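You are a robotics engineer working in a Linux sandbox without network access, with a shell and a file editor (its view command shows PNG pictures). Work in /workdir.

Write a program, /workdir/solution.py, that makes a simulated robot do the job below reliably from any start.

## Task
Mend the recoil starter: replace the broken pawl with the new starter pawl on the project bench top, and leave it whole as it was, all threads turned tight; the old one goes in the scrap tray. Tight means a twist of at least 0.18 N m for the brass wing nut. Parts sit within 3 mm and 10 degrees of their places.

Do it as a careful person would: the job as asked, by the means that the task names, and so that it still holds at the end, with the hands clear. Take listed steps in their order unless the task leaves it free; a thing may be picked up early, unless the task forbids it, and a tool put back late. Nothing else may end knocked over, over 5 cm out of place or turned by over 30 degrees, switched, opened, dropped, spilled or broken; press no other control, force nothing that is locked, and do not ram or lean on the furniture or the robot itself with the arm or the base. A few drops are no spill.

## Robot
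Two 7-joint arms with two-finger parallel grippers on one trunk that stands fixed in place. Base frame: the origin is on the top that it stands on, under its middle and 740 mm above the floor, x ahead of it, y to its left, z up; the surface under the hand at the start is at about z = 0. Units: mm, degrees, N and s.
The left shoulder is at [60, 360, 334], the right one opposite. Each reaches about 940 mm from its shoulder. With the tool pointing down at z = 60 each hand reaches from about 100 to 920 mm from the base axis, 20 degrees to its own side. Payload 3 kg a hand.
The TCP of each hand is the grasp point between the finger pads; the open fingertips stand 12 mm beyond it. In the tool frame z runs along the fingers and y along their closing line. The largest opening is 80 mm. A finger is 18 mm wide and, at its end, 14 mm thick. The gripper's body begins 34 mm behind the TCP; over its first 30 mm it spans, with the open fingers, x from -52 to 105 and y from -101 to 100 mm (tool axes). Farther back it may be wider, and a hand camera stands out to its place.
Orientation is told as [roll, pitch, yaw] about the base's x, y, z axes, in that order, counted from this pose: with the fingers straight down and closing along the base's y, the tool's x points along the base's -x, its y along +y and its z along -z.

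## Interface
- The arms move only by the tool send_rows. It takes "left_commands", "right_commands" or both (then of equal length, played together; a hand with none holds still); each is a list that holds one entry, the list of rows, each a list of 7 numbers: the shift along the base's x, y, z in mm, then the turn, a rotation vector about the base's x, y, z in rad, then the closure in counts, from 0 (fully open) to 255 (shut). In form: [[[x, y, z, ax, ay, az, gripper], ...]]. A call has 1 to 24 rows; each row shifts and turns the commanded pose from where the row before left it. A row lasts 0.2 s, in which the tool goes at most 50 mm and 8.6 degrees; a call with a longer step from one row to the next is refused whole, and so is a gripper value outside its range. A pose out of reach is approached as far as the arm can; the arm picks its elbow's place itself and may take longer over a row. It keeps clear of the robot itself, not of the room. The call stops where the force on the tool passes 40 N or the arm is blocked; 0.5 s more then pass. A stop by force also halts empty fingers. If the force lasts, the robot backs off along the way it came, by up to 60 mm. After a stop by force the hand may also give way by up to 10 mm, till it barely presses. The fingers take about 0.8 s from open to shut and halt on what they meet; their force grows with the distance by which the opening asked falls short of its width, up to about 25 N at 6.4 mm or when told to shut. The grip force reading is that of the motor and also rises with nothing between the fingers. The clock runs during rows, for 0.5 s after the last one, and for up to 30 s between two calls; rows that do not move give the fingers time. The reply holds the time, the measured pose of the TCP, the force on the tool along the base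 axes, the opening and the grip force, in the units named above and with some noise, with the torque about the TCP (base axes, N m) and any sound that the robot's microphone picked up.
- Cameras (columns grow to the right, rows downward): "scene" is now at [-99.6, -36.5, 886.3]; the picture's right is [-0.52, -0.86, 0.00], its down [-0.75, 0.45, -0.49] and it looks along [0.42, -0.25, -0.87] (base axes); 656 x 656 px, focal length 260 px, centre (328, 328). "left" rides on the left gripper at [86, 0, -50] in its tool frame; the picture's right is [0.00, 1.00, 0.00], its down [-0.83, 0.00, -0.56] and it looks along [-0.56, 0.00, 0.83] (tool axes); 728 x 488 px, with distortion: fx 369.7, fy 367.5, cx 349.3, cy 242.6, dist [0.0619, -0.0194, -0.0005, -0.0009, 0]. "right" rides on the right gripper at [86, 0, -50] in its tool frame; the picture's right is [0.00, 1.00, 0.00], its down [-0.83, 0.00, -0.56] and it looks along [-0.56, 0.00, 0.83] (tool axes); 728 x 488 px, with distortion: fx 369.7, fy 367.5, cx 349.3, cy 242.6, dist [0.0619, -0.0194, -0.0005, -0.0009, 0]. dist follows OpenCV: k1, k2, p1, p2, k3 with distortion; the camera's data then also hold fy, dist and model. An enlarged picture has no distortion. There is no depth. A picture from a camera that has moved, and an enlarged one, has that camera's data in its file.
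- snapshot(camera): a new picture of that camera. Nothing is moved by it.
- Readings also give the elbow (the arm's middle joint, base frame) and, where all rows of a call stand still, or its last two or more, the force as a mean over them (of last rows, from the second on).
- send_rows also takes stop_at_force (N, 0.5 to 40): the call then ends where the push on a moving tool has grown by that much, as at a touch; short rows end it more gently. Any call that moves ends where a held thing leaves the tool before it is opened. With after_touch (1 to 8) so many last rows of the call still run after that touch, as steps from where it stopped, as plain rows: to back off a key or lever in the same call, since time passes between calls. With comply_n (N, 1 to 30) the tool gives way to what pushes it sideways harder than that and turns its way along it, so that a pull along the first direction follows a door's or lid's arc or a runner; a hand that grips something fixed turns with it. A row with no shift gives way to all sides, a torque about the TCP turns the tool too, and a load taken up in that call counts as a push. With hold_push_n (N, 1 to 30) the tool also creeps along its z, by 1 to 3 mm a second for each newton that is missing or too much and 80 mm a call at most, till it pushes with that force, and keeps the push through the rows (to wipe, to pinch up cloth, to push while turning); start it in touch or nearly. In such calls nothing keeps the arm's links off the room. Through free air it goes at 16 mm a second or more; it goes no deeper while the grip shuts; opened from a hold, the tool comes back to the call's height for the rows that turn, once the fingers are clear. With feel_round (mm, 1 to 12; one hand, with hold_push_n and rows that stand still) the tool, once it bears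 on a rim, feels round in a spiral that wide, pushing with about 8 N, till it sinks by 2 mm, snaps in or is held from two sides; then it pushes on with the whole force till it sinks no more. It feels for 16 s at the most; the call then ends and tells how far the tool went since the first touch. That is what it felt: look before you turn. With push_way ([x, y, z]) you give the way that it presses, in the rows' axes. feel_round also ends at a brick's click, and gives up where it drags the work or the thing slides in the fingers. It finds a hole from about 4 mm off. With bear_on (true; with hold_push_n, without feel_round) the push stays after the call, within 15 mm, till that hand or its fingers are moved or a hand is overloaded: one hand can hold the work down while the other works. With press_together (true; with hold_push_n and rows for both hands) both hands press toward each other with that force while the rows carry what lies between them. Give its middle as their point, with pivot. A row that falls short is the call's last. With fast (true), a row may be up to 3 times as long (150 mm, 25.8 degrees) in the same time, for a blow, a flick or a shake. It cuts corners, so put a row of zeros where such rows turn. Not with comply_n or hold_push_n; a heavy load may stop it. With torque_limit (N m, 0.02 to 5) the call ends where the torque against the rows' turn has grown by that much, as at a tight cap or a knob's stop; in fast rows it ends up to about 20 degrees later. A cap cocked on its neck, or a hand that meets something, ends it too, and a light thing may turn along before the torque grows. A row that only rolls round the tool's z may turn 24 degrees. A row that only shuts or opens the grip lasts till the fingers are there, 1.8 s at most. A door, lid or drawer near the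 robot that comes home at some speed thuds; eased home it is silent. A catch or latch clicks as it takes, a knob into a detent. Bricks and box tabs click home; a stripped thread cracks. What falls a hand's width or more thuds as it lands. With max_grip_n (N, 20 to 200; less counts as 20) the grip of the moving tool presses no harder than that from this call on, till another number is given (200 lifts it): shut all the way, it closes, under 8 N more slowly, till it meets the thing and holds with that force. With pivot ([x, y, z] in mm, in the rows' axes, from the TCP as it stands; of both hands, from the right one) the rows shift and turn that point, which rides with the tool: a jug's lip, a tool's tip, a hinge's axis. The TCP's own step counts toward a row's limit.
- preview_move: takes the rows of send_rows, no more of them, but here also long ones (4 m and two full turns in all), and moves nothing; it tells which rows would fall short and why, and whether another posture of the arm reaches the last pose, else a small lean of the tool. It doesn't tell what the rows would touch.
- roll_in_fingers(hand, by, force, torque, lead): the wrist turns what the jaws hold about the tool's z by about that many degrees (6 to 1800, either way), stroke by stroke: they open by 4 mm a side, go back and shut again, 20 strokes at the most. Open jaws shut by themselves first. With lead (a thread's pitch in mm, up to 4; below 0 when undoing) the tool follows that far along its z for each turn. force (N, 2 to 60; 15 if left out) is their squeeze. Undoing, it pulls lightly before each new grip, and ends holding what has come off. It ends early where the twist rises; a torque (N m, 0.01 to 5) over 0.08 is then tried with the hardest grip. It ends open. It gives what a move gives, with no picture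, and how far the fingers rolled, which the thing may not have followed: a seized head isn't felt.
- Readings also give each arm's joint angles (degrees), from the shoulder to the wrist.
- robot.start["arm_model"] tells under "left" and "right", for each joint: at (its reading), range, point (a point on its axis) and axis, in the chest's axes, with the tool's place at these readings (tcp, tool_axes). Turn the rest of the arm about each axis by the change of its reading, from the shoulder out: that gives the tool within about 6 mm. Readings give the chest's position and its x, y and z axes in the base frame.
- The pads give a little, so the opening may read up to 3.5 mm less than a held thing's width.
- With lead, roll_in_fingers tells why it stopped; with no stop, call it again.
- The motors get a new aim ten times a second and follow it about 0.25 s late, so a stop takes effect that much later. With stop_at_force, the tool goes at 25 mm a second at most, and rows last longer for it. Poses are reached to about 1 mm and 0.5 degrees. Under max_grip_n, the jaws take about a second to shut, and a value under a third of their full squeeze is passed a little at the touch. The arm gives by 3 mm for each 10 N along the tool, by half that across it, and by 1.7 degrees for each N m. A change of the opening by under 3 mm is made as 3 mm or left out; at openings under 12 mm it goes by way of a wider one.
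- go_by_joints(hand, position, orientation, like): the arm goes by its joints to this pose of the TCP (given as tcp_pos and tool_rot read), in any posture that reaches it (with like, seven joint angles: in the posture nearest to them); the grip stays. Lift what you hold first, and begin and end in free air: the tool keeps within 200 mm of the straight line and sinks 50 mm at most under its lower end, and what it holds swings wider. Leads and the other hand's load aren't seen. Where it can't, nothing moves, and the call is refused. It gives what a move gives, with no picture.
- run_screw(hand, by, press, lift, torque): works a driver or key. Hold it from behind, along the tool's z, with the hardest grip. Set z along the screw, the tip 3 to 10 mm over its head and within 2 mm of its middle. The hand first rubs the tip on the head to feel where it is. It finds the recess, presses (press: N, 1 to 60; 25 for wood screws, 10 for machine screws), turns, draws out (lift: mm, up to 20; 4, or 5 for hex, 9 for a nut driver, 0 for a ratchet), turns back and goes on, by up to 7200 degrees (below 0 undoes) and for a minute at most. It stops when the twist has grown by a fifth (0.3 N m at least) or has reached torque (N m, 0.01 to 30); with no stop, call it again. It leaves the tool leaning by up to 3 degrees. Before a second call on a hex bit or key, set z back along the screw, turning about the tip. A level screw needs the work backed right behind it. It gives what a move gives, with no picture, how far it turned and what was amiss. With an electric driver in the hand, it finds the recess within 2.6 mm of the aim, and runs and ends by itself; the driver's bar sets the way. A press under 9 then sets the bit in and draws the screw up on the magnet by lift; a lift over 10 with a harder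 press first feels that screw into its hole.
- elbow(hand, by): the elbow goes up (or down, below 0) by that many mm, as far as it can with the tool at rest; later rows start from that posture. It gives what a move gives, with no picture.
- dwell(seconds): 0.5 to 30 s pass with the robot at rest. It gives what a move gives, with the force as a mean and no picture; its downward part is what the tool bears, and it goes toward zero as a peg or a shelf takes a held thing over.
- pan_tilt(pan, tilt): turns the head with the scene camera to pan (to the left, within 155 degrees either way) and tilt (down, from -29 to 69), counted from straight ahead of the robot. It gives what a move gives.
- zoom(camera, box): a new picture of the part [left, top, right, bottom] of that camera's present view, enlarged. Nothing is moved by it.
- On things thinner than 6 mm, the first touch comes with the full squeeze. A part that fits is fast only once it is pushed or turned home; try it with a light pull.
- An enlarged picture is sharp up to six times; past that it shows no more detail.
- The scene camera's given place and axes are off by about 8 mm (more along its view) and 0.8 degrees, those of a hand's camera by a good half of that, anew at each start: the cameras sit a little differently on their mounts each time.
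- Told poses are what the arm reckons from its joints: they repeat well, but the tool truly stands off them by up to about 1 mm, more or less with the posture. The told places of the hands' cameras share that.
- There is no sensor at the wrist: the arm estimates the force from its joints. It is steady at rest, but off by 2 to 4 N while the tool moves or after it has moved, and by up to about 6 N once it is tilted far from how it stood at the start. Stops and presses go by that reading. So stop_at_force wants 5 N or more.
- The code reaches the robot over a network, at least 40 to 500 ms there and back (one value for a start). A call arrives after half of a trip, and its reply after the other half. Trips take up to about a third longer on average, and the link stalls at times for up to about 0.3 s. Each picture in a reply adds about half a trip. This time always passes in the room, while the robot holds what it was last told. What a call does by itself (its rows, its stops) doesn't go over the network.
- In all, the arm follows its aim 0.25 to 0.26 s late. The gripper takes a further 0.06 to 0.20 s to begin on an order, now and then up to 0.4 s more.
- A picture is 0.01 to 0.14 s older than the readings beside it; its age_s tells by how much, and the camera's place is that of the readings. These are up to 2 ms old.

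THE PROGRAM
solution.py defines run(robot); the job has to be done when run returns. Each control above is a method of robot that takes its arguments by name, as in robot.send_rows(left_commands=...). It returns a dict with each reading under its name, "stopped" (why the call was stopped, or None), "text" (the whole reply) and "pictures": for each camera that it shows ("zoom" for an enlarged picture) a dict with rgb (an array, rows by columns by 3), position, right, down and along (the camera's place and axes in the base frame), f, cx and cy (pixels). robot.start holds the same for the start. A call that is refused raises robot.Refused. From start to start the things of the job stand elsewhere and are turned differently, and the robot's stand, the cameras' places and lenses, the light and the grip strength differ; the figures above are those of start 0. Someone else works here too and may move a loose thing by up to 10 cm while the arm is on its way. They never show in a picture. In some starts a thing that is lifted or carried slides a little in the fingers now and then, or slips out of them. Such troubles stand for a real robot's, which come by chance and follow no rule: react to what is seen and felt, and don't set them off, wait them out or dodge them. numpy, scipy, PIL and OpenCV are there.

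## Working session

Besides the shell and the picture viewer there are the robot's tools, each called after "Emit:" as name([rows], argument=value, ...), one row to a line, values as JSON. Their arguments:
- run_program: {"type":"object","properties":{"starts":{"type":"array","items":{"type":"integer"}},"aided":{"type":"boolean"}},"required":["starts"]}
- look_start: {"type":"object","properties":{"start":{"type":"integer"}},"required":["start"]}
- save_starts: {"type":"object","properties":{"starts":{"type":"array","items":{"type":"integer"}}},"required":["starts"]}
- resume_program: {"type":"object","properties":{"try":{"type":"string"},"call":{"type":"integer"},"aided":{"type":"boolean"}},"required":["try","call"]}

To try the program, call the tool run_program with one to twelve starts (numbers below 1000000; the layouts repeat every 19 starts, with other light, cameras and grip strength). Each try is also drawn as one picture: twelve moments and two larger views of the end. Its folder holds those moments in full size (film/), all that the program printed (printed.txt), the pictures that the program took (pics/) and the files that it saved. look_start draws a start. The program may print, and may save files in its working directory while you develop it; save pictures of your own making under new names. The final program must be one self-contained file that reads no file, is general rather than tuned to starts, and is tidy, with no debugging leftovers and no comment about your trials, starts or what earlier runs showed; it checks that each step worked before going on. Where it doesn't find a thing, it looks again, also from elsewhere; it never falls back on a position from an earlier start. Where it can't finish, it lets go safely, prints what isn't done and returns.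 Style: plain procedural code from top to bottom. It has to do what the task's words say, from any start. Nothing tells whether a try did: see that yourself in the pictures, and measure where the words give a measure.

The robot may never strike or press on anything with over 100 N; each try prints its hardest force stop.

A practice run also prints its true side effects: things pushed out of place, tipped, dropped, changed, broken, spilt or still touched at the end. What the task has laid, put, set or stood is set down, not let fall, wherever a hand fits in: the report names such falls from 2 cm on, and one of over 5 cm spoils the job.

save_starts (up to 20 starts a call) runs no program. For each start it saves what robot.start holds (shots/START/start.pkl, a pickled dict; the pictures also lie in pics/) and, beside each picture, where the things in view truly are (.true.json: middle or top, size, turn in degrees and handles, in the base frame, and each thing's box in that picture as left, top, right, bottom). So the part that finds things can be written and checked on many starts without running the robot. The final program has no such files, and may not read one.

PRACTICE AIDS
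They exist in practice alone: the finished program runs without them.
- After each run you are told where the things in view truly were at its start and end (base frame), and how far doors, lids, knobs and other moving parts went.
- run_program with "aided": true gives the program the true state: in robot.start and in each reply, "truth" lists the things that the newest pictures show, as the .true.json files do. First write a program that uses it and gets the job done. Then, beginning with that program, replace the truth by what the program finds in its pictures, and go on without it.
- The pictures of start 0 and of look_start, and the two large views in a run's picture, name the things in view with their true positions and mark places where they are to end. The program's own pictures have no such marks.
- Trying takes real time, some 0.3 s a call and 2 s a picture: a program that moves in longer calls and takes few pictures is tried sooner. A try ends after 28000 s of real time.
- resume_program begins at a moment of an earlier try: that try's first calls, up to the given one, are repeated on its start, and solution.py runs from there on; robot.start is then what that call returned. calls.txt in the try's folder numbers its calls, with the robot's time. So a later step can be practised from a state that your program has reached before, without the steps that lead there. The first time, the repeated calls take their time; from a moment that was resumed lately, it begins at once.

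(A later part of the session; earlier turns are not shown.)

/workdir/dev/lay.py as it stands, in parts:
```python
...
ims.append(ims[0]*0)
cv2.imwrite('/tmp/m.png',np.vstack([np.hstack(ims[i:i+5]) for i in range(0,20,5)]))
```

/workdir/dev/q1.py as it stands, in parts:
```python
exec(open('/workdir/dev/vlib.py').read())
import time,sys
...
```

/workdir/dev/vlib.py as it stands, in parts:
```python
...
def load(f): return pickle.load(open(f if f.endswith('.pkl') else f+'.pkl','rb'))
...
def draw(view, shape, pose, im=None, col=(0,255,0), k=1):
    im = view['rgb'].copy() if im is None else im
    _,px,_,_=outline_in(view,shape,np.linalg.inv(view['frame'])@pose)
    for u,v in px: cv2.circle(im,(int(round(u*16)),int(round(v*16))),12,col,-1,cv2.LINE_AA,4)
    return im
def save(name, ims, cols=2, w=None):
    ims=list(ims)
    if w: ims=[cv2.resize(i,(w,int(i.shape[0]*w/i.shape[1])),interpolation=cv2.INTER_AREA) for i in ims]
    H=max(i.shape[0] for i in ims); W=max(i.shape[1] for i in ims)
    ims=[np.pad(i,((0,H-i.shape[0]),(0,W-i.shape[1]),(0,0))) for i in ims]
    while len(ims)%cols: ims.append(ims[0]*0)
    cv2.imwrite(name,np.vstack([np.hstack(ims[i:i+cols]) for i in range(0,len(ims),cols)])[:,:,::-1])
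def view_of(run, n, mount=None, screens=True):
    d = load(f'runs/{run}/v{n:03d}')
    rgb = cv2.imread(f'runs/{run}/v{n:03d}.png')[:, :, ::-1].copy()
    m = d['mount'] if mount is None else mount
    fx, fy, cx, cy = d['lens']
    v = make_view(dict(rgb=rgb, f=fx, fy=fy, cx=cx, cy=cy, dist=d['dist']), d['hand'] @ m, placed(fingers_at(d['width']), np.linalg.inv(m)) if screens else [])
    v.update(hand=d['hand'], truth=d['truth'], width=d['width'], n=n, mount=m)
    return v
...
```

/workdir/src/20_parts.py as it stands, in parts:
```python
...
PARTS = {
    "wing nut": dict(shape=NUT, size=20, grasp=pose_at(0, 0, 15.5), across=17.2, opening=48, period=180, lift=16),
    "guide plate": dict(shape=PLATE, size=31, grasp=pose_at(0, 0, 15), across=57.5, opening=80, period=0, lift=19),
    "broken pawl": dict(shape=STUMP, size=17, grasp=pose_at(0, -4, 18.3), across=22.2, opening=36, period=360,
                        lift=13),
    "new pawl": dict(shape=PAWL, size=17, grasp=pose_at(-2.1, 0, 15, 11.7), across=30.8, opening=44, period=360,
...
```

```bash
cd /workdir && cat > dev/q3.py <<'E'
exec(open('/workdir/dev/vlib.py').read())
import sys
ims=[]
for a in sys.argv[2:]:
    run,n=a.split(':'); n=int(n)
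    v=view_of(run,n); j=load(f'runs/{run}/v{n:03d}'); 
    h=j['job']['held'][j['side']]
    im=v['rgb'].copy()
    if h: im=draw(v,PARTS[h[0]]['shape'],v['hand']@h[1])
    cv2.putText(im,a,(5,25),0,.8,(255,255,0),2)
    ims.append(im)
save('/tmp/m.png',ims,int(sys.argv[1]),560)
E
python dev/q3.py 3 020_start34:61 020_start34:62 020_start34:63 020_start35:35 020_start35:37 020_start35:39 020_start33:24 020_start33:44 020_start33:30; grep -A22 'look v61' runs/020_start34/log.txt | cut -c1-200;  grep -A22 'look v37' runs/020_start35/log.txt | cut -c1-200
```

```text
    look v61 right (315.5 27.9 52.8|-61.4 t0.4)
    < locate v61 STUMP (319.9 29.3 -0.5|-61.0 t1.4) 12 180.00 = [0.82 (322.3 29.6 -0.4|-58.9 t1.4)] 
  < see_part  = True 
  > close_on right broken pawl (322.3 29.6 -0.4|-58.9 t1.4) (319.1 27.2 17.9|-58.9 t0.0)
    send#346 r 2 t 620.1 [319.4, 27.3, 29.4] [-0.1, -0.2, -58.8] F [-0.6, -0.4, 0.0] Tz -0.14 w 36.3 q3 -3.5 el [164.0, -184.1, 588.0] 
      send#347 r 9 t 622.5 [319.4, 27.7, 18.4] [-0.1, -0.2, -58.9] F [0.8, 0.9, 0.1] Tz -0.13 w 36.3 q3 -8.9 el [152.0, -166.0, 580.1] 
    < lower right 17.88 = 0.52 
    send#348 r 1 t 623.6 [319.8, 27.5, 18.5] [-0.1, -0.2, -58.8] F [-0.2, 0.6, -1.0] Tz -0.13 w 21.8 q3 -8.9 el [152.0, -166.0, 580.1] 
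          TRUTH broken pawl [319.0, 30.0, 6.0] -60.0 0
  < close_on  = True 
  send#349 r 2 t 624.7 [319.5, 27.3, 32.7] [-0.1, -0.2, -58.9] F [-0.7, 0.3, -1.1] Tz -0.17 w 21.8 q3 -10.3 el [146.0, -175.0, 589.0] 
        TRUTH broken pawl [319.0, 30.0, 20.0] -60.0 0
  > see_held right
    look v62 right (319.5 27.3 32.7|-58.9 t0.2)
      refine [v62] STUMP (322.0 29.4 13.8|-59.0 t1.4) -> 0.34 (322.0 29.1 14.1|-55.6 t2.3)
  < see_held  = True (-0.3 3.1 -18.6|3.3 t2.5)
> set_down right [513.99 -434.87 4] 0
  send#351 r 22 t 630.1 [513.4, -437.9, 35.0] [0.0, -0.1, 0.1] F [-0.7, -0.3, 1.4] Tz -0.06 w 21.8 q3 -10.4 el [259.0, -363.0, 593.1] 
        TRUTH broken pawl [512.0, -438.0, 22.0] -1.0 0
  > see_held right
    look v63 right (513.4 -437.9 35.0|0.1 t0.1)
      refine [v63] STUMP (513.1 -434.8 16.4|3.4 t2.4) -> 0.31 (513.3 -435.1 16.3|4.8 t2.5)
  < see_held  = True (-0.2 2.8 -18.7|4.7 t2.6)
    look v37 left (423.5 -244.2 98.3|-59.8 t0.3)
      refine [v37] PLATE (423.4 -244.5 82.8|14.3 t0.6) -> 0.63 (424.0 -245.6 82.6|14.3 t2.2)
  < see_held  = True (1.5 -0.2 -15.7|74.1 t2.3)
  send#158 l 6 t 327.7 [423.9, -243.5, 97.1] [-0.3, 0.1, -59.8] F [0.4, -0.7, 0.0] Tz 0.13 w 55.4 q3 4.7 el [214.9, 128.0, 504.2] 
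  send#159 l 6 t 329.6 [422.9, -242.8, 96.4] [0.4, 0.0, -60.2] F [0.9, -1.0, -0.1] Tz 0.14 w 55.4 q3 4.4 el [213.0, 127.0, 503.9] 
  send#160 l 7 t 331.8 [422.9, -243.7, 97.0] [0.0, -0.3, -59.7] F [-0.3, -0.3, 0.0] Tz 0.15 w 55.4 q3 4.6 el [213.9, 127.9, 505.0] 
  send#161 l 6 t 333.8 [422.9, -243.4, 96.4] [0.0, 0.4, -60.3] F [0.7, -1.2, -0.5] Tz 0.18 w 55.4 q3 4.7 el [213.9, 127.1, 502.9] 
  send#162 l 7 t 335.9 [423.4, -243.1, 96.7] [0.0, -0.3, -60.3] F [0.0, -1.2, 0.5] Tz 0.03 w 55.4 q3 4.8 el [214.0, 128.0, 505.0] 
    send#163 l 16 t 338.1 [423.5, -243.3, 92.8] [0.0, -0.3, -60.3] F [-0.6, -0.3, 1.1] Tz 0.0 w 55.4 q3 4.8 el [215.0, 127.2, 503.1] !! stopped in row 7 (left hand): the force on the tool changed by a
          TRUTH guide plate [425.0, -245.0, 83.0] 15.0 0
    send#164 l 13 t 339.6 [423.4, -243.1, 92.5] [0.0, -0.3, -60.3] F [-0.1, 0.3, 1.2] Tz -0.03 w 55.4 q3 4.8 el [215.0, 127.2, 503.1] !! stopped in row 4 (left hand): the force on the tool changed by 
    send#165 l 13 t 341.3 [423.3, -243.1, 92.4] [0.0, -0.3, -60.3] F [-0.7, -0.6, 1.0] Tz 0.0 w 55.4 q3 4.8 el [215.0, 127.2, 503.1] !! stopped in row 4 (left hand): the force on the tool changed by a
  < lower left 76.15 = 16.25 
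  send#166 l 2 t 342.4 [423.5, -243.2, 111.4] [0.0, -0.3, -60.3] F [0.7, -0.5, 0.3] Tz -0.15 w 55.4 q3 5.1 el [212.1, 132.1, 511.9] 
        TRUTH guide plate [425.0, -245.0, 102.0] 15.0 0
  send#167 l 4 t 344.0 [423.4, -243.3, 104.9] [0.0, 0.1, -59.8] F [0.7, -0.2, 0.0] Tz 0.23 w 55.4 q3 5.0 el [214.0, 130.0, 507.9] 
        TRUTH guide plate [425.0, -245.0, 96.0] 15.0 0
  > see_starter 
    look v38 left (423.4 -243.3 104.9|-59.8 t0.1)
    < locate v38 RIM (423.7 -244.5 -0.1|-35.6 t0.0) 14 0 = [0.93 (423.6 -244.2 -0.2|-35.6 t0.0)] 
    < locate v38 HOUSING (423.6 -244.2 -0.2|-35.6 t0.0) 2 8 = [0.90 (423.6 -244.2 -0.2|-35.5 t0.0)] 
      refine [v38] shape (423.6 -244.2 -0.2|-35.5 t0.0) -> 0.80 (423.6 -244.2 -0.1|-35.5 t0.0)
  < see_starter  = v38 (423.6 -244.2 -0.1|-35.5 t0.0)
```

View /tmp/m.png

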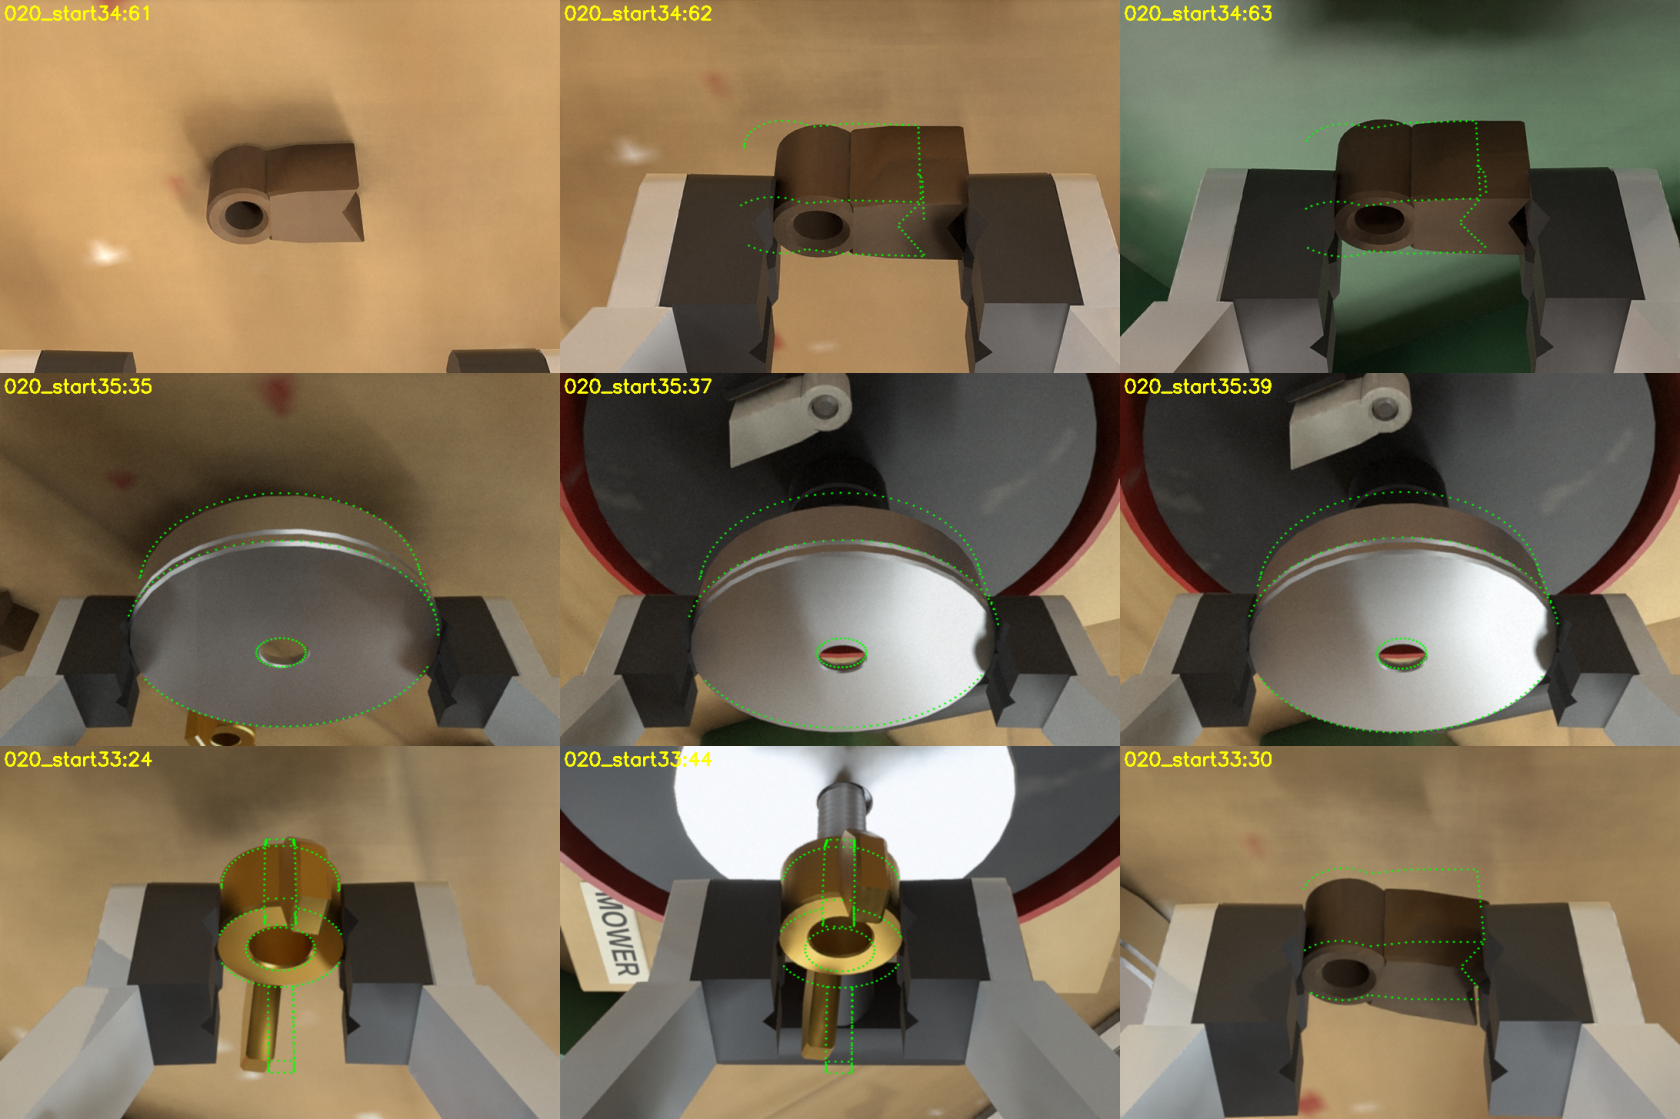

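```bash
cd /workdir && ls -la src dev && wc -l src/* && cat src/00_head.py src/10_geom.py src/20_parts.py
```

```text
dev:
total 148
drwxr-xr-x 2 agent agent 4096 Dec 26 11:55 .
drwxr-xr-x 9 agent agent 4096 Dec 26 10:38 ..
-rw-r--r-- 1 agent agent 3683 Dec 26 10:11 base.py
-rw-r--r-- 1 agent agent 1811 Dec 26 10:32 c1.py
-rw-r--r-- 1 agent agent 2312 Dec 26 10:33 c2.py
-rw-r--r-- 1 agent agent  176 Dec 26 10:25 c4.npy
-rw-r--r-- 1 agent agent 2803 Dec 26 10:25 cal4.py
-rw-r--r-- 1 agent agent  746 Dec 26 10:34 cal6.pkl
-rw-r--r-- 1 agent agent 2066 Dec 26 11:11 cal6b.pkl
-rw-r--r-- 1 agent agent 4621 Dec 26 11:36 dbg.py
-rw-r--r-- 1 agent agent 1997 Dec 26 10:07 e1.py
-rw-r--r-- 1 agent agent 1475 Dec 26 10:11 e2.py
-rw-r--r-- 1 agent agent 1735 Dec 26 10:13 e3.py
-rw-r--r-- 1 agent agent 2005 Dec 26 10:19 e4.py
-rw-r--r-- 1 agent agent 2068 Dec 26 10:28 e5.py
-rw-r--r-- 1 agent agent 2557 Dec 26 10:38 e6.py
-rw-r--r-- 1 agent agent 3786 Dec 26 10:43 e7.py
-rw-r--r-- 1 agent agent  824 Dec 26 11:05 e8.py
-rw-r--r-- 1 agent agent 1205 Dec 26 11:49 lay.py
-rw-r--r-- 1 agent agent 1346 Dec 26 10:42 m1.py
-rw-r--r-- 1 agent agent  831 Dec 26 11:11 m2.py
-rw-r--r-- 1 agent agent 1248 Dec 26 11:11 m3.py
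-rwxr-xr-x 1 agent agent  159 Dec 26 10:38 mk.sh
-rw-r--r-- 1 agent agent  666 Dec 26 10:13 mont.py
-rw-r--r-- 1 agent agent 2696 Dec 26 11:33 p1.py
-rw-r--r-- 1 agent agent 1682 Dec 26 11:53 q1.py
-rw-r--r-- 1 agent agent  720 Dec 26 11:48 q2.py
-rw-r--r-- 1 agent agent  396 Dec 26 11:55 q3.py
-rw-r--r-- 1 agent agent  640 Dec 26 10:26 r1.py
-rw-r--r-- 1 agent agent 1072 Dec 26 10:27 r2.py
-rw-r--r-- 1 agent agent 1375 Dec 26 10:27 r3.py
-rw-r--r-- 1 agent agent  502 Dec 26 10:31 r4.py
-rw-r--r-- 1 agent agent  484 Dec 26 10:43 st.py
-rw-r--r-- 1 agent agent  795 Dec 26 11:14 t1.py
-rw-r--r-- 1 agent agent  889 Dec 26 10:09 top.py
-rw-r--r-- 1 agent agent 3620 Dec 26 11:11 vlib.py

src:
total 80
drwxr-xr-x 2 agent agent 4096 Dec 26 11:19 .
drwxr-xr-x 9 agent agent 4096 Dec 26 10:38 ..
-rw-r--r-- 1 agent agent   77 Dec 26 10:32 00_head.py
-rw-r--r-- 1 agent agent 5265 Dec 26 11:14 10_geom.py
-rw-r--r-- 1 agent agent 2887 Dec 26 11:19 20_parts.py
-rw-r--r-- 1 agent agent 6668 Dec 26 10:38 30_vision.py
-rw-r--r-- 1 agent agent 4753 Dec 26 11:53 32_search.py
-rw-r--r-- 1 agent agent 2489 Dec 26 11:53 35_camera.py
-rw-r--r-- 1 agent agent 5479 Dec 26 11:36 40_motion.py
-rw-r--r-- 1 agent agent 5356 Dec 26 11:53 50_find.py
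-rw-r--r-- 1 agent agent 5921 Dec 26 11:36 60_handle.py
-rw-r--r-- 1 agent agent 4643 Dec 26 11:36 70_nut.py
-rw-r--r-- 1 agent agent 3662 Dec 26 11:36 80_job.py
    5 src/00_head.py
  124 src/10_geom.py
   41 src/20_parts.py
  120 src/30_vision.py
   85 src/32_search.py
   52 src/35_camera.py
  131 src/40_motion.py
  117 src/50_find.py
  137 src/60_handle.py
  109 src/70_nut.py
   85 src/80_job.py
 1006 total
import cv2
import numpy as np
from scipy.spatial.transform import Rotation


# ---------------------------------------------------------------- poses

def pose_at(x, y, z, yaw=0.0, tilt=(0.0, 0.0, 0.0)):
    """4x4 pose: turned by yaw about z, after the rotation vector tilt (degrees)."""
    a = np.radians(yaw)
    pose = np.eye(4)
    pose[:2, :2] = [[np.cos(a), -np.sin(a)], [np.sin(a), np.cos(a)]]
    if any(tilt):
        pose[:3, :3] = pose[:3, :3] @ Rotation.from_rotvec(tilt, degrees=True).as_matrix()
    pose[:3, 3] = x, y, z
    return pose


def carry_points(pose, points):
    return np.asarray(points, float) @ pose[:3, :3].T + pose[:3, 3]


def yaw_of(pose):
    return np.degrees(np.arctan2(pose[1, 0], pose[0, 0]))


def nearest_angle(angle, near, period=360.0):
    return (angle - near + period / 2) % period - period / 2 + near


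# ---------------------------------------------------------------- shapes
# A shape is a list of pieces. A piece has points along its edges with their
# directions, and, if it is a convex solid, the planes that bound it.

def line(corners, spacing=0.8, closed=False):
    corners = np.asarray(corners, float)
    ends = np.roll(corners, -1, 0) if closed else corners[1:]
    points, ways = [], []
    for a, b in zip(corners, ends):
        length = np.linalg.norm(b - a)
        count = max(1, round(length / spacing))
        points.append(a + np.outer((np.arange(count) + 0.5) / count, b - a))
        ways.append(np.tile((b - a) / length, (count, 1)))
    return {"points": np.vstack(points), "ways": np.vstack(ways)}


def ring(radius, z, spacing=0.8):
    a = np.linspace(0, 2 * np.pi, max(12, round(2 * np.pi * radius / spacing)), endpoint=False)
    return {"points": np.c_[radius * np.cos(a), radius * np.sin(a), z + 0 * a],
            "ways": np.c_[-np.sin(a), np.cos(a), 0 * a]}


def joined(pieces):
    return {key: np.vstack([piece[key] for piece in pieces]) for key in ("points", "ways")}


def walls(outline, low, high):
    """Bounding planes of a prism on a convex, anticlockwise outline."""
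    outline = np.asarray(outline, float)
    side = np.roll(outline, -1, 0) - outline
    normal = np.c_[side[:, 1], -side[:, 0]] / np.linalg.norm(side, axis=1)[:, None]
    planes = np.c_[normal, np.zeros(len(normal)), -(normal * outline).sum(1)]
    return np.vstack([planes, [0, 0, 1, -high], [0, 0, -1, low]])


def prism(outline, low, high, spacing=0.8, uprights=None):
    edges = [line([(x, y, z) for x, y in outline], spacing, True) for z in (low, high)]
    edges += [line([(x, y, low), (x, y, high)], spacing) for x, y in uprights or outline]
    return dict(joined(edges), planes=walls(outline, low, high))


def box(x0, x1, y0, y1, low, high, spacing=0.8):
    return prism([(x0, y0), (x1, y0), (x1, y1), (x0, y1)], low, high, spacing)


def cylinder(radius, low, high, spacing=0.8):
    a = np.linspace(0, 2 * np.pi, 32, endpoint=False)
    return dict(joined([ring(radius, low, spacing), ring(radius, high, spacing)]),
                planes=walls(radius * np.c_[np.cos(a), np.sin(a)], low, high),
                barrel=(radius, low, high, spacing), frame=np.eye(4))


def screen(piece):
    """A solid that only hides what is behind it."""
    return {"points": np.zeros((0, 3)), "ways": np.zeros((0, 3)), "planes": piece["planes"]}


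def placed(shape, pose):
    out = []
    for piece in shape:
        piece = dict(piece, points=carry_points(pose, piece["points"]), ways=piece["ways"] @ pose[:3, :3].T)
        if "planes" in piece:
            piece["planes"] = piece["planes"] @ np.linalg.inv(pose)
        if "frame" in piece:
            piece["frame"] = pose @ piece["frame"]
        out.append(piece)
    return out


def edges_seen(shape, eye, screens=()):
    """Edge points of a shape, with their directions, that neither it nor the screens hide from the eye."""
    edges = []
    for piece in shape:
        own = [piece]
        if "barrel" in piece:
            radius, low, high, spacing = piece["barrel"]
            x, y, _ = carry_points(np.linalg.inv(piece["frame"]), eye)
            spread = np.arccos(min(1.0, radius / max(np.hypot(x, y), 1e-6)))
            for a in np.arctan2(y, x) + np.array([spread, -spread]):
                ends = [(radius * np.cos(a), radius * np.sin(a), z) for z in (low, high)]
                own.append(line(carry_points(piece["frame"], ends), spacing))
        own = joined(own)
        free = np.ones(len(own["points"]), bool)
        for other in shape:
            if "planes" in piece and "planes" in other and other is not piece:
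                free &= (own["points"] @ other["planes"][:, :3].T + other["planes"][:, 3]).max(1) > 0.05
        edges.append({key: own[key][free] for key in own})
    edges = joined(edges)
    points, ways = edges["points"], edges["ways"]
    for piece in [*shape, *screens]:
        if "planes" in piece and len(points):
            normals = piece["planes"][:, :3].T
            start = points @ normals + piece["planes"][:, 3] + 0.12
            slope = (eye - points) @ normals
            crossing = -start / np.where(abs(slope) < 1e-9, 1e-9, slope)
            enter = np.where(slope < 0, crossing, 0).max(1)
            leave = np.where(slope >= 0, crossing, 1).min(1)
            points, ways = points[enter >= leave], ways[enter >= leave]
    return points, ways
# ---------------------------------------------------------------- the things, in mm
# The starter's origin is on the bench under its stud, with x toward the pull handle.
# A part's origin is in the middle of its underside; a pawl's y runs from its eye to its tip.

REEL_Z, PLATE_Z, NUT_Z, THREAD_Z, PITCH = 49.0, 62.0, 74.0, 81.5, 1.25
SEATS = [pose_at(31, 0, REEL_Z), pose_at(-31, 0, REEL_Z, 180)]

EYE = placed([cylinder(5.5, 0, 11), ring(2.9, 10.2)], pose_at(0, -10, 0))
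PAWL = EYE + [prism([(4.5, -6.8), (5.3, -2), (5.3, 9.5), (-5.3, 15.5), (-5.3, -2), (-4.5, -6.8)], 0, 11,
                    uprights=[(5.3, 9.5), (-5.3, 15.5)])]
STUMP = EYE + [prism([(4.5, -6.8), (5.3, -2), (5.3, 7.5), (-0.8, 4), (-0.8, -6.8)], 0, 11, uprights=[(5.3, 7.5)]),
               prism([(-0.8, -6.8), (-0.8, 4), (-5.3, 6.5), (-5.3, -2), (-4.5, -6.8)], 0, 11,
                     uprights=[(-5.3, 6.5)])]
PLATE = [cylinder(28.8, 0, 11.3, 1.5), ring(4.6, 11.8)]
WING = placed([prism([(8, 1), (13, 3), (18.5, 9.5), (18.5, 17.5), (14.5, 18), (8, 9.5)], -1.8, 1.8)],
              pose_at(0, 0, 0, 0, (90, 0, 0)))
NUT = [cylinder(8.6, 0, 10.6), ring(4.65, 10.7)] + WING + placed(WING, pose_at(0, 0, 0, 180))

RIM = [ring(65.68, REEL_Z, 3), ring(72.45, 50, 3), ring(75.56, 49.62, 3)]
HOUSING = RIM + [screen(cylinder(75, 20, 48.5)), screen(box(75, 127, -9, 9, 28, 48)),
                 screen(box(104, 128, -41, 41, 24, 51)),
                 line([(-92.5, -87.6, 19.1), (136.6, -87.6, 19.1), (136.6, 87.6, 19.1), (-92.5, 87.6, 19.1)], 4, True)]
for lug in (-57.8, 57.7), (57.8, 57.7), (57.8, -57.7):
    HOUSING += placed([ring(10.1, 21.5, 1.5)], pose_at(*lug, 0))
SPINDLE = [cylinder(12.95, REEL_Z, 60.5, 1.5), cylinder(7, 61, 70), cylinder(3.9, 70, 85.5), ring(2.95, 88.1)]
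PIN_AND_RIBS = placed([cylinder(2.5, 0, 9)], pose_at(0, -10, 0)) + [box(x, x + 2.9, -3, 10.7, 0, 3.9, 1.5)
                                                                    for x in (-9.2, 6.3)]
TRAY = [line([(side * x, end * y, 30) for side, end in ((1, 1), (-1, 1), (-1, -1), (1, -1))], 3, True)
        for x, y in ((70, 55), (65, 50))]

# grasp: the hand's pose on the part; across: the part's width there; opening: the jaws' on the way to it;
# period: the turn after which it looks the same (0: any); lift: how far it rises to clear its pin or stud.
PARTS = {
    "wing nut": dict(shape=NUT, size=20, grasp=pose_at(0, 0, 15.5), across=17.2, opening=48, period=180, lift=16),
    "guide plate": dict(shape=PLATE, size=31, grasp=pose_at(0, 0, 15), across=57.5, opening=80, period=0, lift=19),
    "broken pawl": dict(shape=STUMP, size=17, grasp=pose_at(0, -4, 18.3), across=22.2, opening=36, period=360,
                        lift=13),
    "new pawl": dict(shape=PAWL, size=17, grasp=pose_at(-2.1, 0, 15, 11.7), across=30.8, opening=44, period=360,
                     lift=13),
    "sound pawl": dict(shape=PAWL),
}
```

```bash
cd /workdir && cat src/30_vision.py src/32_search.py src/35_camera.py
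```

```text
# ---------------------------------------------------------------- pictures

def make_view(picture, frame, screens=()):
    """A picture with its camera's pose in the base frame, and the solids that stand before the lens."""
    tone = np.log(picture["rgb"].astype(np.float32) + 30)
    view = {"rgb": picture["rgb"], "frame": frame, "screens": list(screens),
            "lens": (picture["f"], picture.get("fy", picture["f"]), picture["cx"], picture["cy"]),
            "dist": picture.get("dist", np.zeros(5)), "tone": cv2.GaussianBlur(tone, (0, 0), 0.8)}
    view["field"], view["floor"] = edge_field(cv2.GaussianBlur(tone, (0, 0), 1.2))
    return view


def edge_field(tone, valid=None):
    """Edge direction per pixel as a doubled angle, of length near 1 on an edge and near 0 elsewhere."""
    gx = cv2.Sobel(tone, cv2.CV_32F, 1, 0, scale=0.125)
    gy = cv2.Sobel(tone, cv2.CV_32F, 0, 1, scale=0.125)
    xx, yy, xy = (gx * gx).sum(2), (gy * gy).sum(2), (gx * gy).sum(2)
    valid = np.ones(xx.shape, bool) if valid is None else valid
    floor = np.clip(3 * np.sqrt(np.median((xx + yy)[valid])), 0.015, 0.06)
    return np.dstack([xx - yy, 2 * xy]) * (valid / (xx + yy + floor ** 2)).astype(np.float32)[..., None], floor


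def to_pixels(view, points):
    """Pixels of points that are given in the camera's frame; far outside for what the lens can't see."""
    x, y = (points[:, :2] / np.maximum(points[:, 2:], 1e-3)).T
    k1, k2, p1, p2, k3 = view["dist"]
    r2 = np.minimum(x * x + y * y, 2.5)
    gain = 1 + r2 * (k1 + r2 * (k2 + r2 * k3))
    x, y = np.clip(x, -3, 3), np.clip(y, -3, 3)
    fx, fy, cx, cy = view["lens"]
    return np.c_[cx + fx * (x * gain + 2 * p1 * x * y + p2 * (r2 + 2 * x * x)),
                 cy + fy * (y * gain + 2 * p2 * x * y + p1 * (r2 + 2 * y * y))]


def sample(image, pixels):
    pixels = pixels.astype(np.float32)
    return cv2.remap(image, pixels[..., 0], pixels[..., 1], cv2.INTER_LINEAR, borderMode=cv2.BORDER_REPLICATE)


def in_picture(view, pixels, margin=3):
    height, width = view["rgb"].shape[:2]
    return ((pixels >= margin) & (pixels < [width - margin, height - margin])).all(-1)


def outline_in(view, shape, pose):
    """Visible edge points of a shape at a pose in the camera's frame, their pixels and normals,
    and the share of the shape's outline that the picture holds."""
    back = np.linalg.inv(pose)
    whole = len(edges_seen(shape, back[:3, 3])[0]) if view["screens"] else 0
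    points, ways = edges_seen(shape, back[:3, 3], placed(view["screens"], back))
    pixels = to_pixels(view, carry_points(pose, points))
    along = to_pixels(view, carry_points(pose, points + 0.1 * ways)) - pixels
    normals = np.c_[-along[:, 1], along[:, 0]] / (np.linalg.norm(along, axis=1)[:, None] + 1e-9)
    inside = in_picture(view, pixels)
    return points[inside], pixels[inside], normals[inside], inside.sum() / max(whole, len(points), 1)


def agreement(view, shape, pose):
    """How well the picture's edges bear out a shape at a pose in the base frame: 0 not at all, 1 wholly."""
    _, pixels, normals, share = outline_in(view, shape, np.linalg.inv(view["frame"]) @ pose)
    if len(pixels) < 10:
        return 0.0
    doubled = np.c_[normals[:, 0] ** 2 - normals[:, 1] ** 2, 2 * normals[:, 0] * normals[:, 1]]
    slack = 0.15 * view["lens"][0] / np.linalg.norm(view["frame"][:3, 3] - pose[:3, 3])
    across = pixels[:, None] + normals[:, None] * np.array([-slack, 0, slack])[:, None]
    return float((sample(view["field"], across) * doubled[:, None]).sum(2).max(1).mean() * min(1, share / 0.6))


def nearest_edges(view, pixels, normals, reach):
    """For each pixel, the distance along its normal to the likeliest edge within reach, and a weight."""
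    steps = np.arange(-reach - 1, reach + 1.01, 0.5)
    across = pixels[:, None] + normals[:, None] * steps[:, None]
    beside = 1.2 * np.c_[normals[:, 1], -normals[:, 0]][:, None]
    profile = sum(sample(view["tone"], across + k * beside) for k in (-1, 0, 1)) / 3
    slope = np.linalg.norm(profile[:, 2:] - profile[:, :-2], axis=2)
    before, middle, after, steps = slope[:, :-2], slope[:, 1:-1], slope[:, 2:], steps[2:-2]
    strength = middle / (middle + 2 * view["floor"]) * ((middle >= before) & (middle > after))
    best = (strength * np.exp(-(steps / reach) ** 2)).argmax(1)
    before, middle, after, strength = (a[np.arange(len(best)), best] for a in (before, middle, after, strength))
    fine = np.clip(0.25 * (before - after) / np.minimum(before - 2 * middle + after, -1e-9), -0.25, 0.25)
    return steps[best] + fine, np.where(middle > 0.7 * view["floor"], strength, 0)


def fit_edges(terms, guess, spread, reaches, start=None):
    """Fit numbers so that shapes lie on the edges in pictures.

    terms(numbers) lists (view, shape, pose in that camera's frame); spread is how far
    each number may plausibly lie from its guess; reaches are the search widths in mm."""
    guess, spread = np.array(guess, float), np.array(spread, float)
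    numbers = np.array(guess if start is None else start, float)
    for reach in reaches:
        marks = []
        for view, shape, pose in terms(numbers):
            points, pixels, normals, _ = outline_in(view, shape, pose)
            if len(points) < 5:
                marks.append(None)
                continue
            per_mm = view["lens"][0] / np.median(carry_points(pose, points)[:, 2])
            width = max(2.0, np.round(reach * per_mm))
            offset, weight = nearest_edges(view, pixels, normals, width)
            marks.append((points, pixels + offset[:, None] * normals, normals, weight, width, per_mm))
        if not any(marks):
            break

        def misses(values):
            return np.concatenate([((to_pixels(view, carry_points(pose, mark[0])) - mark[1]) * mark[2]).sum(1)
                                   for (view, _, pose), mark in zip(terms(values), marks) if mark])

        weight, width, per_mm = (np.concatenate([np.broadcast_to(mark[k], len(mark[0])) for mark in marks if mark])
                                 for k in (3, 4, 5))
        miss = misses(numbers)
        slopes = np.stack([misses(numbers + step) - miss for step in np.eye(len(guess)) * 1e-3], 1) * 1e3
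        change = np.zeros(len(guess))
        for _ in range(6):
            trust = weight / (1 + ((miss + slopes @ change) / (0.35 * width)) ** 2) ** 2
            trust /= (0.5 + 0.4 * per_mm) ** 2
            change = np.linalg.solve(slopes.T @ (trust[:, None] * slopes) + np.diag(spread ** -2.0),
                                     -slopes.T @ (trust * miss) - (numbers - guess) / spread ** 2)
        numbers += change
    return numbers
def shifted(pose, numbers):
    """A pose shifted and turned by up to six numbers: x, y, z, yaw and two tilts, in the base frame's axes."""
    x, y, z, yaw, roll, pitch = np.pad(numbers, (0, 6 - len(numbers)))
    moved = pose_at(0, 0, 0, yaw, (roll, pitch, 0)) @ pose
    moved[:3, 3] = pose[:3, 3] + (x, y, z)
    return moved


def refine(views, shape, pose, spread=(5, 5, 0.5, 8), reaches=(2.5, 1.5, 1.0, 0.6, 0.6)):
    """How well a shape fits the views near a given pose, and the pose at which it fits best."""
    backs = [np.linalg.inv(view["frame"]) for view in views]

    def terms(numbers):
        return [(view, shape, back @ shifted(pose, numbers)) for view, back in zip(views, backs)]

    pose = shifted(pose, fit_edges(terms, np.zeros(len(spread)), spread, reaches))
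    return np.mean([agreement(view, shape, pose) for view in views]), pose


def candidates(view, shape, pose, radius, turn):
    """Slide a shape over the level it lies on, by up to radius and turned by up to turn either way.
    Returns the best match of each patch as (score, pose), the best first."""
    eye, back, middle = view["frame"][:3, 3], np.linalg.inv(view["frame"]), pose[:3, 3]
    points = carry_points(pose, joined(shape)["points"])
    level, size = np.median(points[:, 2]), np.hypot(*(points - middle)[:, :2].T).max()
    grain = max(1.0, size / 70)
    patches = int(np.ceil(radius / max(0.15 * (eye[2] - level), 15)))
    side, pad = int(2 * radius / patches / grain) + 1, int((1.1 * size + 15) / grain)
    cells = (np.arange(patches * side + 2 * pad) - pad - patches * side // 2) * grain
    xs, ys = np.meshgrid(middle[0] + cells, middle[1] + cells)
    pixels = to_pixels(view, carry_points(back, np.c_[xs.ravel(), ys.ravel(), np.full(xs.size, level)]))
    pixels = pixels.reshape(*xs.shape, 2)
    valid = in_picture(view, pixels)
    if not valid.any():
        return []
    blur = max(0.3, 0.4 * grain * view["lens"][0] / np.linalg.norm(eye - middle))
    tone = sample(cv2.GaussianBlur(view["tone"], (0, 0), blur), pixels)
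    field, _ = edge_field(cv2.GaussianBlur(tone, (0, 0), 0.7), valid)
    steps = int(np.radians(turn) * size / (2 * grain) + 0.5)
    found = []
    for row, column in np.ndindex(patches, patches):
        centre = row * side + pad + side // 2, column * side + pad + side // 2
        shift = np.array([cells[centre[1]], cells[centre[0]]])
        if np.linalg.norm(shift) > radius + side * grain / 2 or not valid[centre]:
            continue
        patch = field[row * side:(row + 1) * side + 2 * pad, column * side:(column + 1) * side + 2 * pad]
        best = (0.0, pose)
        for yaw in np.arange(-steps, steps + 1) * turn / max(steps, 1):
            trial = shifted(pose, [*shift, 0, yaw])
            points, ways = edges_seen(shape, carry_points(np.linalg.inv(trial), eye))
            rays = [carry_points(trial, ends) - eye for ends in (points, points + 0.1 * ways)]
            here, next_ = ((eye + ray * (level - eye[2]) / ray[:, 2:] - trial[:3, 3])[:, :2] for ray in rays)
            across = 2 * np.arctan2(*(next_ - here).T[::-1]) + np.pi
            cell = np.clip(np.round(here / grain).astype(int) + pad, 0, 2 * pad)
            stencil = np.zeros((2 * pad + 1, 2 * pad + 1, 2), np.float32)
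            np.add.at(stencil, (cell[:, 1], cell[:, 0]), np.c_[np.cos(across), np.sin(across)] / len(cell))
            _, score, _, peak = cv2.minMaxLoc(cv2.matchTemplate(patch, stencil, cv2.TM_CCORR))
            if score > best[0]:
                best = (score, shifted(trial, (np.array(peak) - side // 2) * grain))
        found.append(best)
    return sorted(found, key=lambda match: -match[0])


def best_of(matches, otherwise):
    return max(matches, key=lambda match: match[0], default=(0.0, otherwise))


def locate(view, shape, pose, radius, turn, spread=(5, 5, 0.5, 8)):
    """The agreement and the pose of a shape's best match within a radius and a turn of a pose."""
    trials = candidates(view, shape, pose, radius, turn)[:3]
    return best_of([refine([view], shape, trial, spread) for _, trial in trials], pose)


def along_sight(view, pose, height):
    """A pose slid along the line of sight to another height."""
    ray = pose[:3, 3] - view["frame"][:3, 3]
    return shifted(pose, ray * (height - pose[2, 3]) / ray[2])


def locate_in_depth(view, shape, pose, radius, turn):
    """Like locate, for a thing on the bench and a camera whose height is only roughly known."""
    trials = [trial for height in range(-18, 19, 3)
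              for trial in candidates(view, shape, along_sight(view, pose, height), radius, turn)[:1]]
    trials.sort(key=lambda match: -match[0])
    return best_of([refine([view], shape, trial, (5, 5, 3, 5)) for _, trial in trials[:4]], pose)
MOUNT = pose_at(-86, 0, 50, 90, (145.77, 0, 0))


def fingers_at(width):
    finger = [box(-9.5, 9.5, width / 2 - 0.3, width / 2 + 15, -12.5, 12, 50),
              box(-12, 12, width / 2 + 4, width / 2 + 60, 2, 60, 50)]
    return finger + placed(finger, pose_at(0, 0, 0, 180))


def look(job, hand, at=None, half=0.0):
    """A view from a hand's camera; with a point, enlarged to that many mm either side of it."""
    mount = job["mount"][hand]
    frame = hand_pose(job, hand) @ mount
    if at is None:
        picture = job["robot"].snapshot(camera=hand)["pictures"][hand]
    else:
        lens = job["lens"][hand]
        point = carry_points(np.linalg.inv(frame), [at])
        size = np.array(lens["rgb"].shape[1::-1])
        reach = size / 2 * np.clip(half * lens["lens"][0] / max(point[0, 2], 1) / (size[1] / 2), 1 / 6, 1)
        middle = np.clip(to_pixels(lens, point)[0], reach, size - reach)
        corners = [int(round(v)) for v in (*(middle - reach), *(middle + reach))]
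        picture = job["robot"].zoom(camera=hand, box=corners)["pictures"]["zoom"]
    view = make_view(picture, frame, placed(fingers_at(job["now"][hand + "_width"]), np.linalg.inv(mount)))
    view["hand"] = hand_pose(job, hand)
    return view


def calibrate(job, hand, views, shape, pose):
    """Fit the camera's place on the hand and a thing's place on the bench to views from several sides.
    Returns the poorest agreement among the views, and the thing's pose."""
    rows, places = [], []
    for view in views:
        view["frame"] = view["hand"] @ MOUNT
        score, seen = locate_in_depth(view, shape, pose, 26, 2)
        rows.append(score ** 4 * np.c_[np.eye(3)[:, :2], -view["frame"][:3, :3]])
        places.append(score ** 4 * seen[:3, 3])
    x, y, *offset = np.linalg.lstsq(np.vstack(rows), np.concatenate(places), rcond=None)[0]
    pose = pose_at(x, y, 0, yaw_of(pose))

    def mount(n):
        return MOUNT @ pose_at(*n[:3], 0, n[3:6])

    def terms(n):
        return [(view, shape, np.linalg.inv(view["hand"] @ mount(n)) @ shifted(pose, [n[6], n[7], 0, n[8]]))
                for view in views]

    numbers = fit_edges(terms, [0] * 9, [6, 6, 6, 0.5, 0.5, 0.5, 10, 10, 5], (2, 1.5, 1.5, 1, 1, 0.6, 0.6),
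                        offset + [0] * 6)
    job["mount"][hand] = mount(numbers)
    pose = shifted(pose, [numbers[6], numbers[7], 0, numbers[8]])
    return min(agreement(dict(view, frame=view["hand"] @ mount(numbers)), shape, pose) for view in views), pose
```

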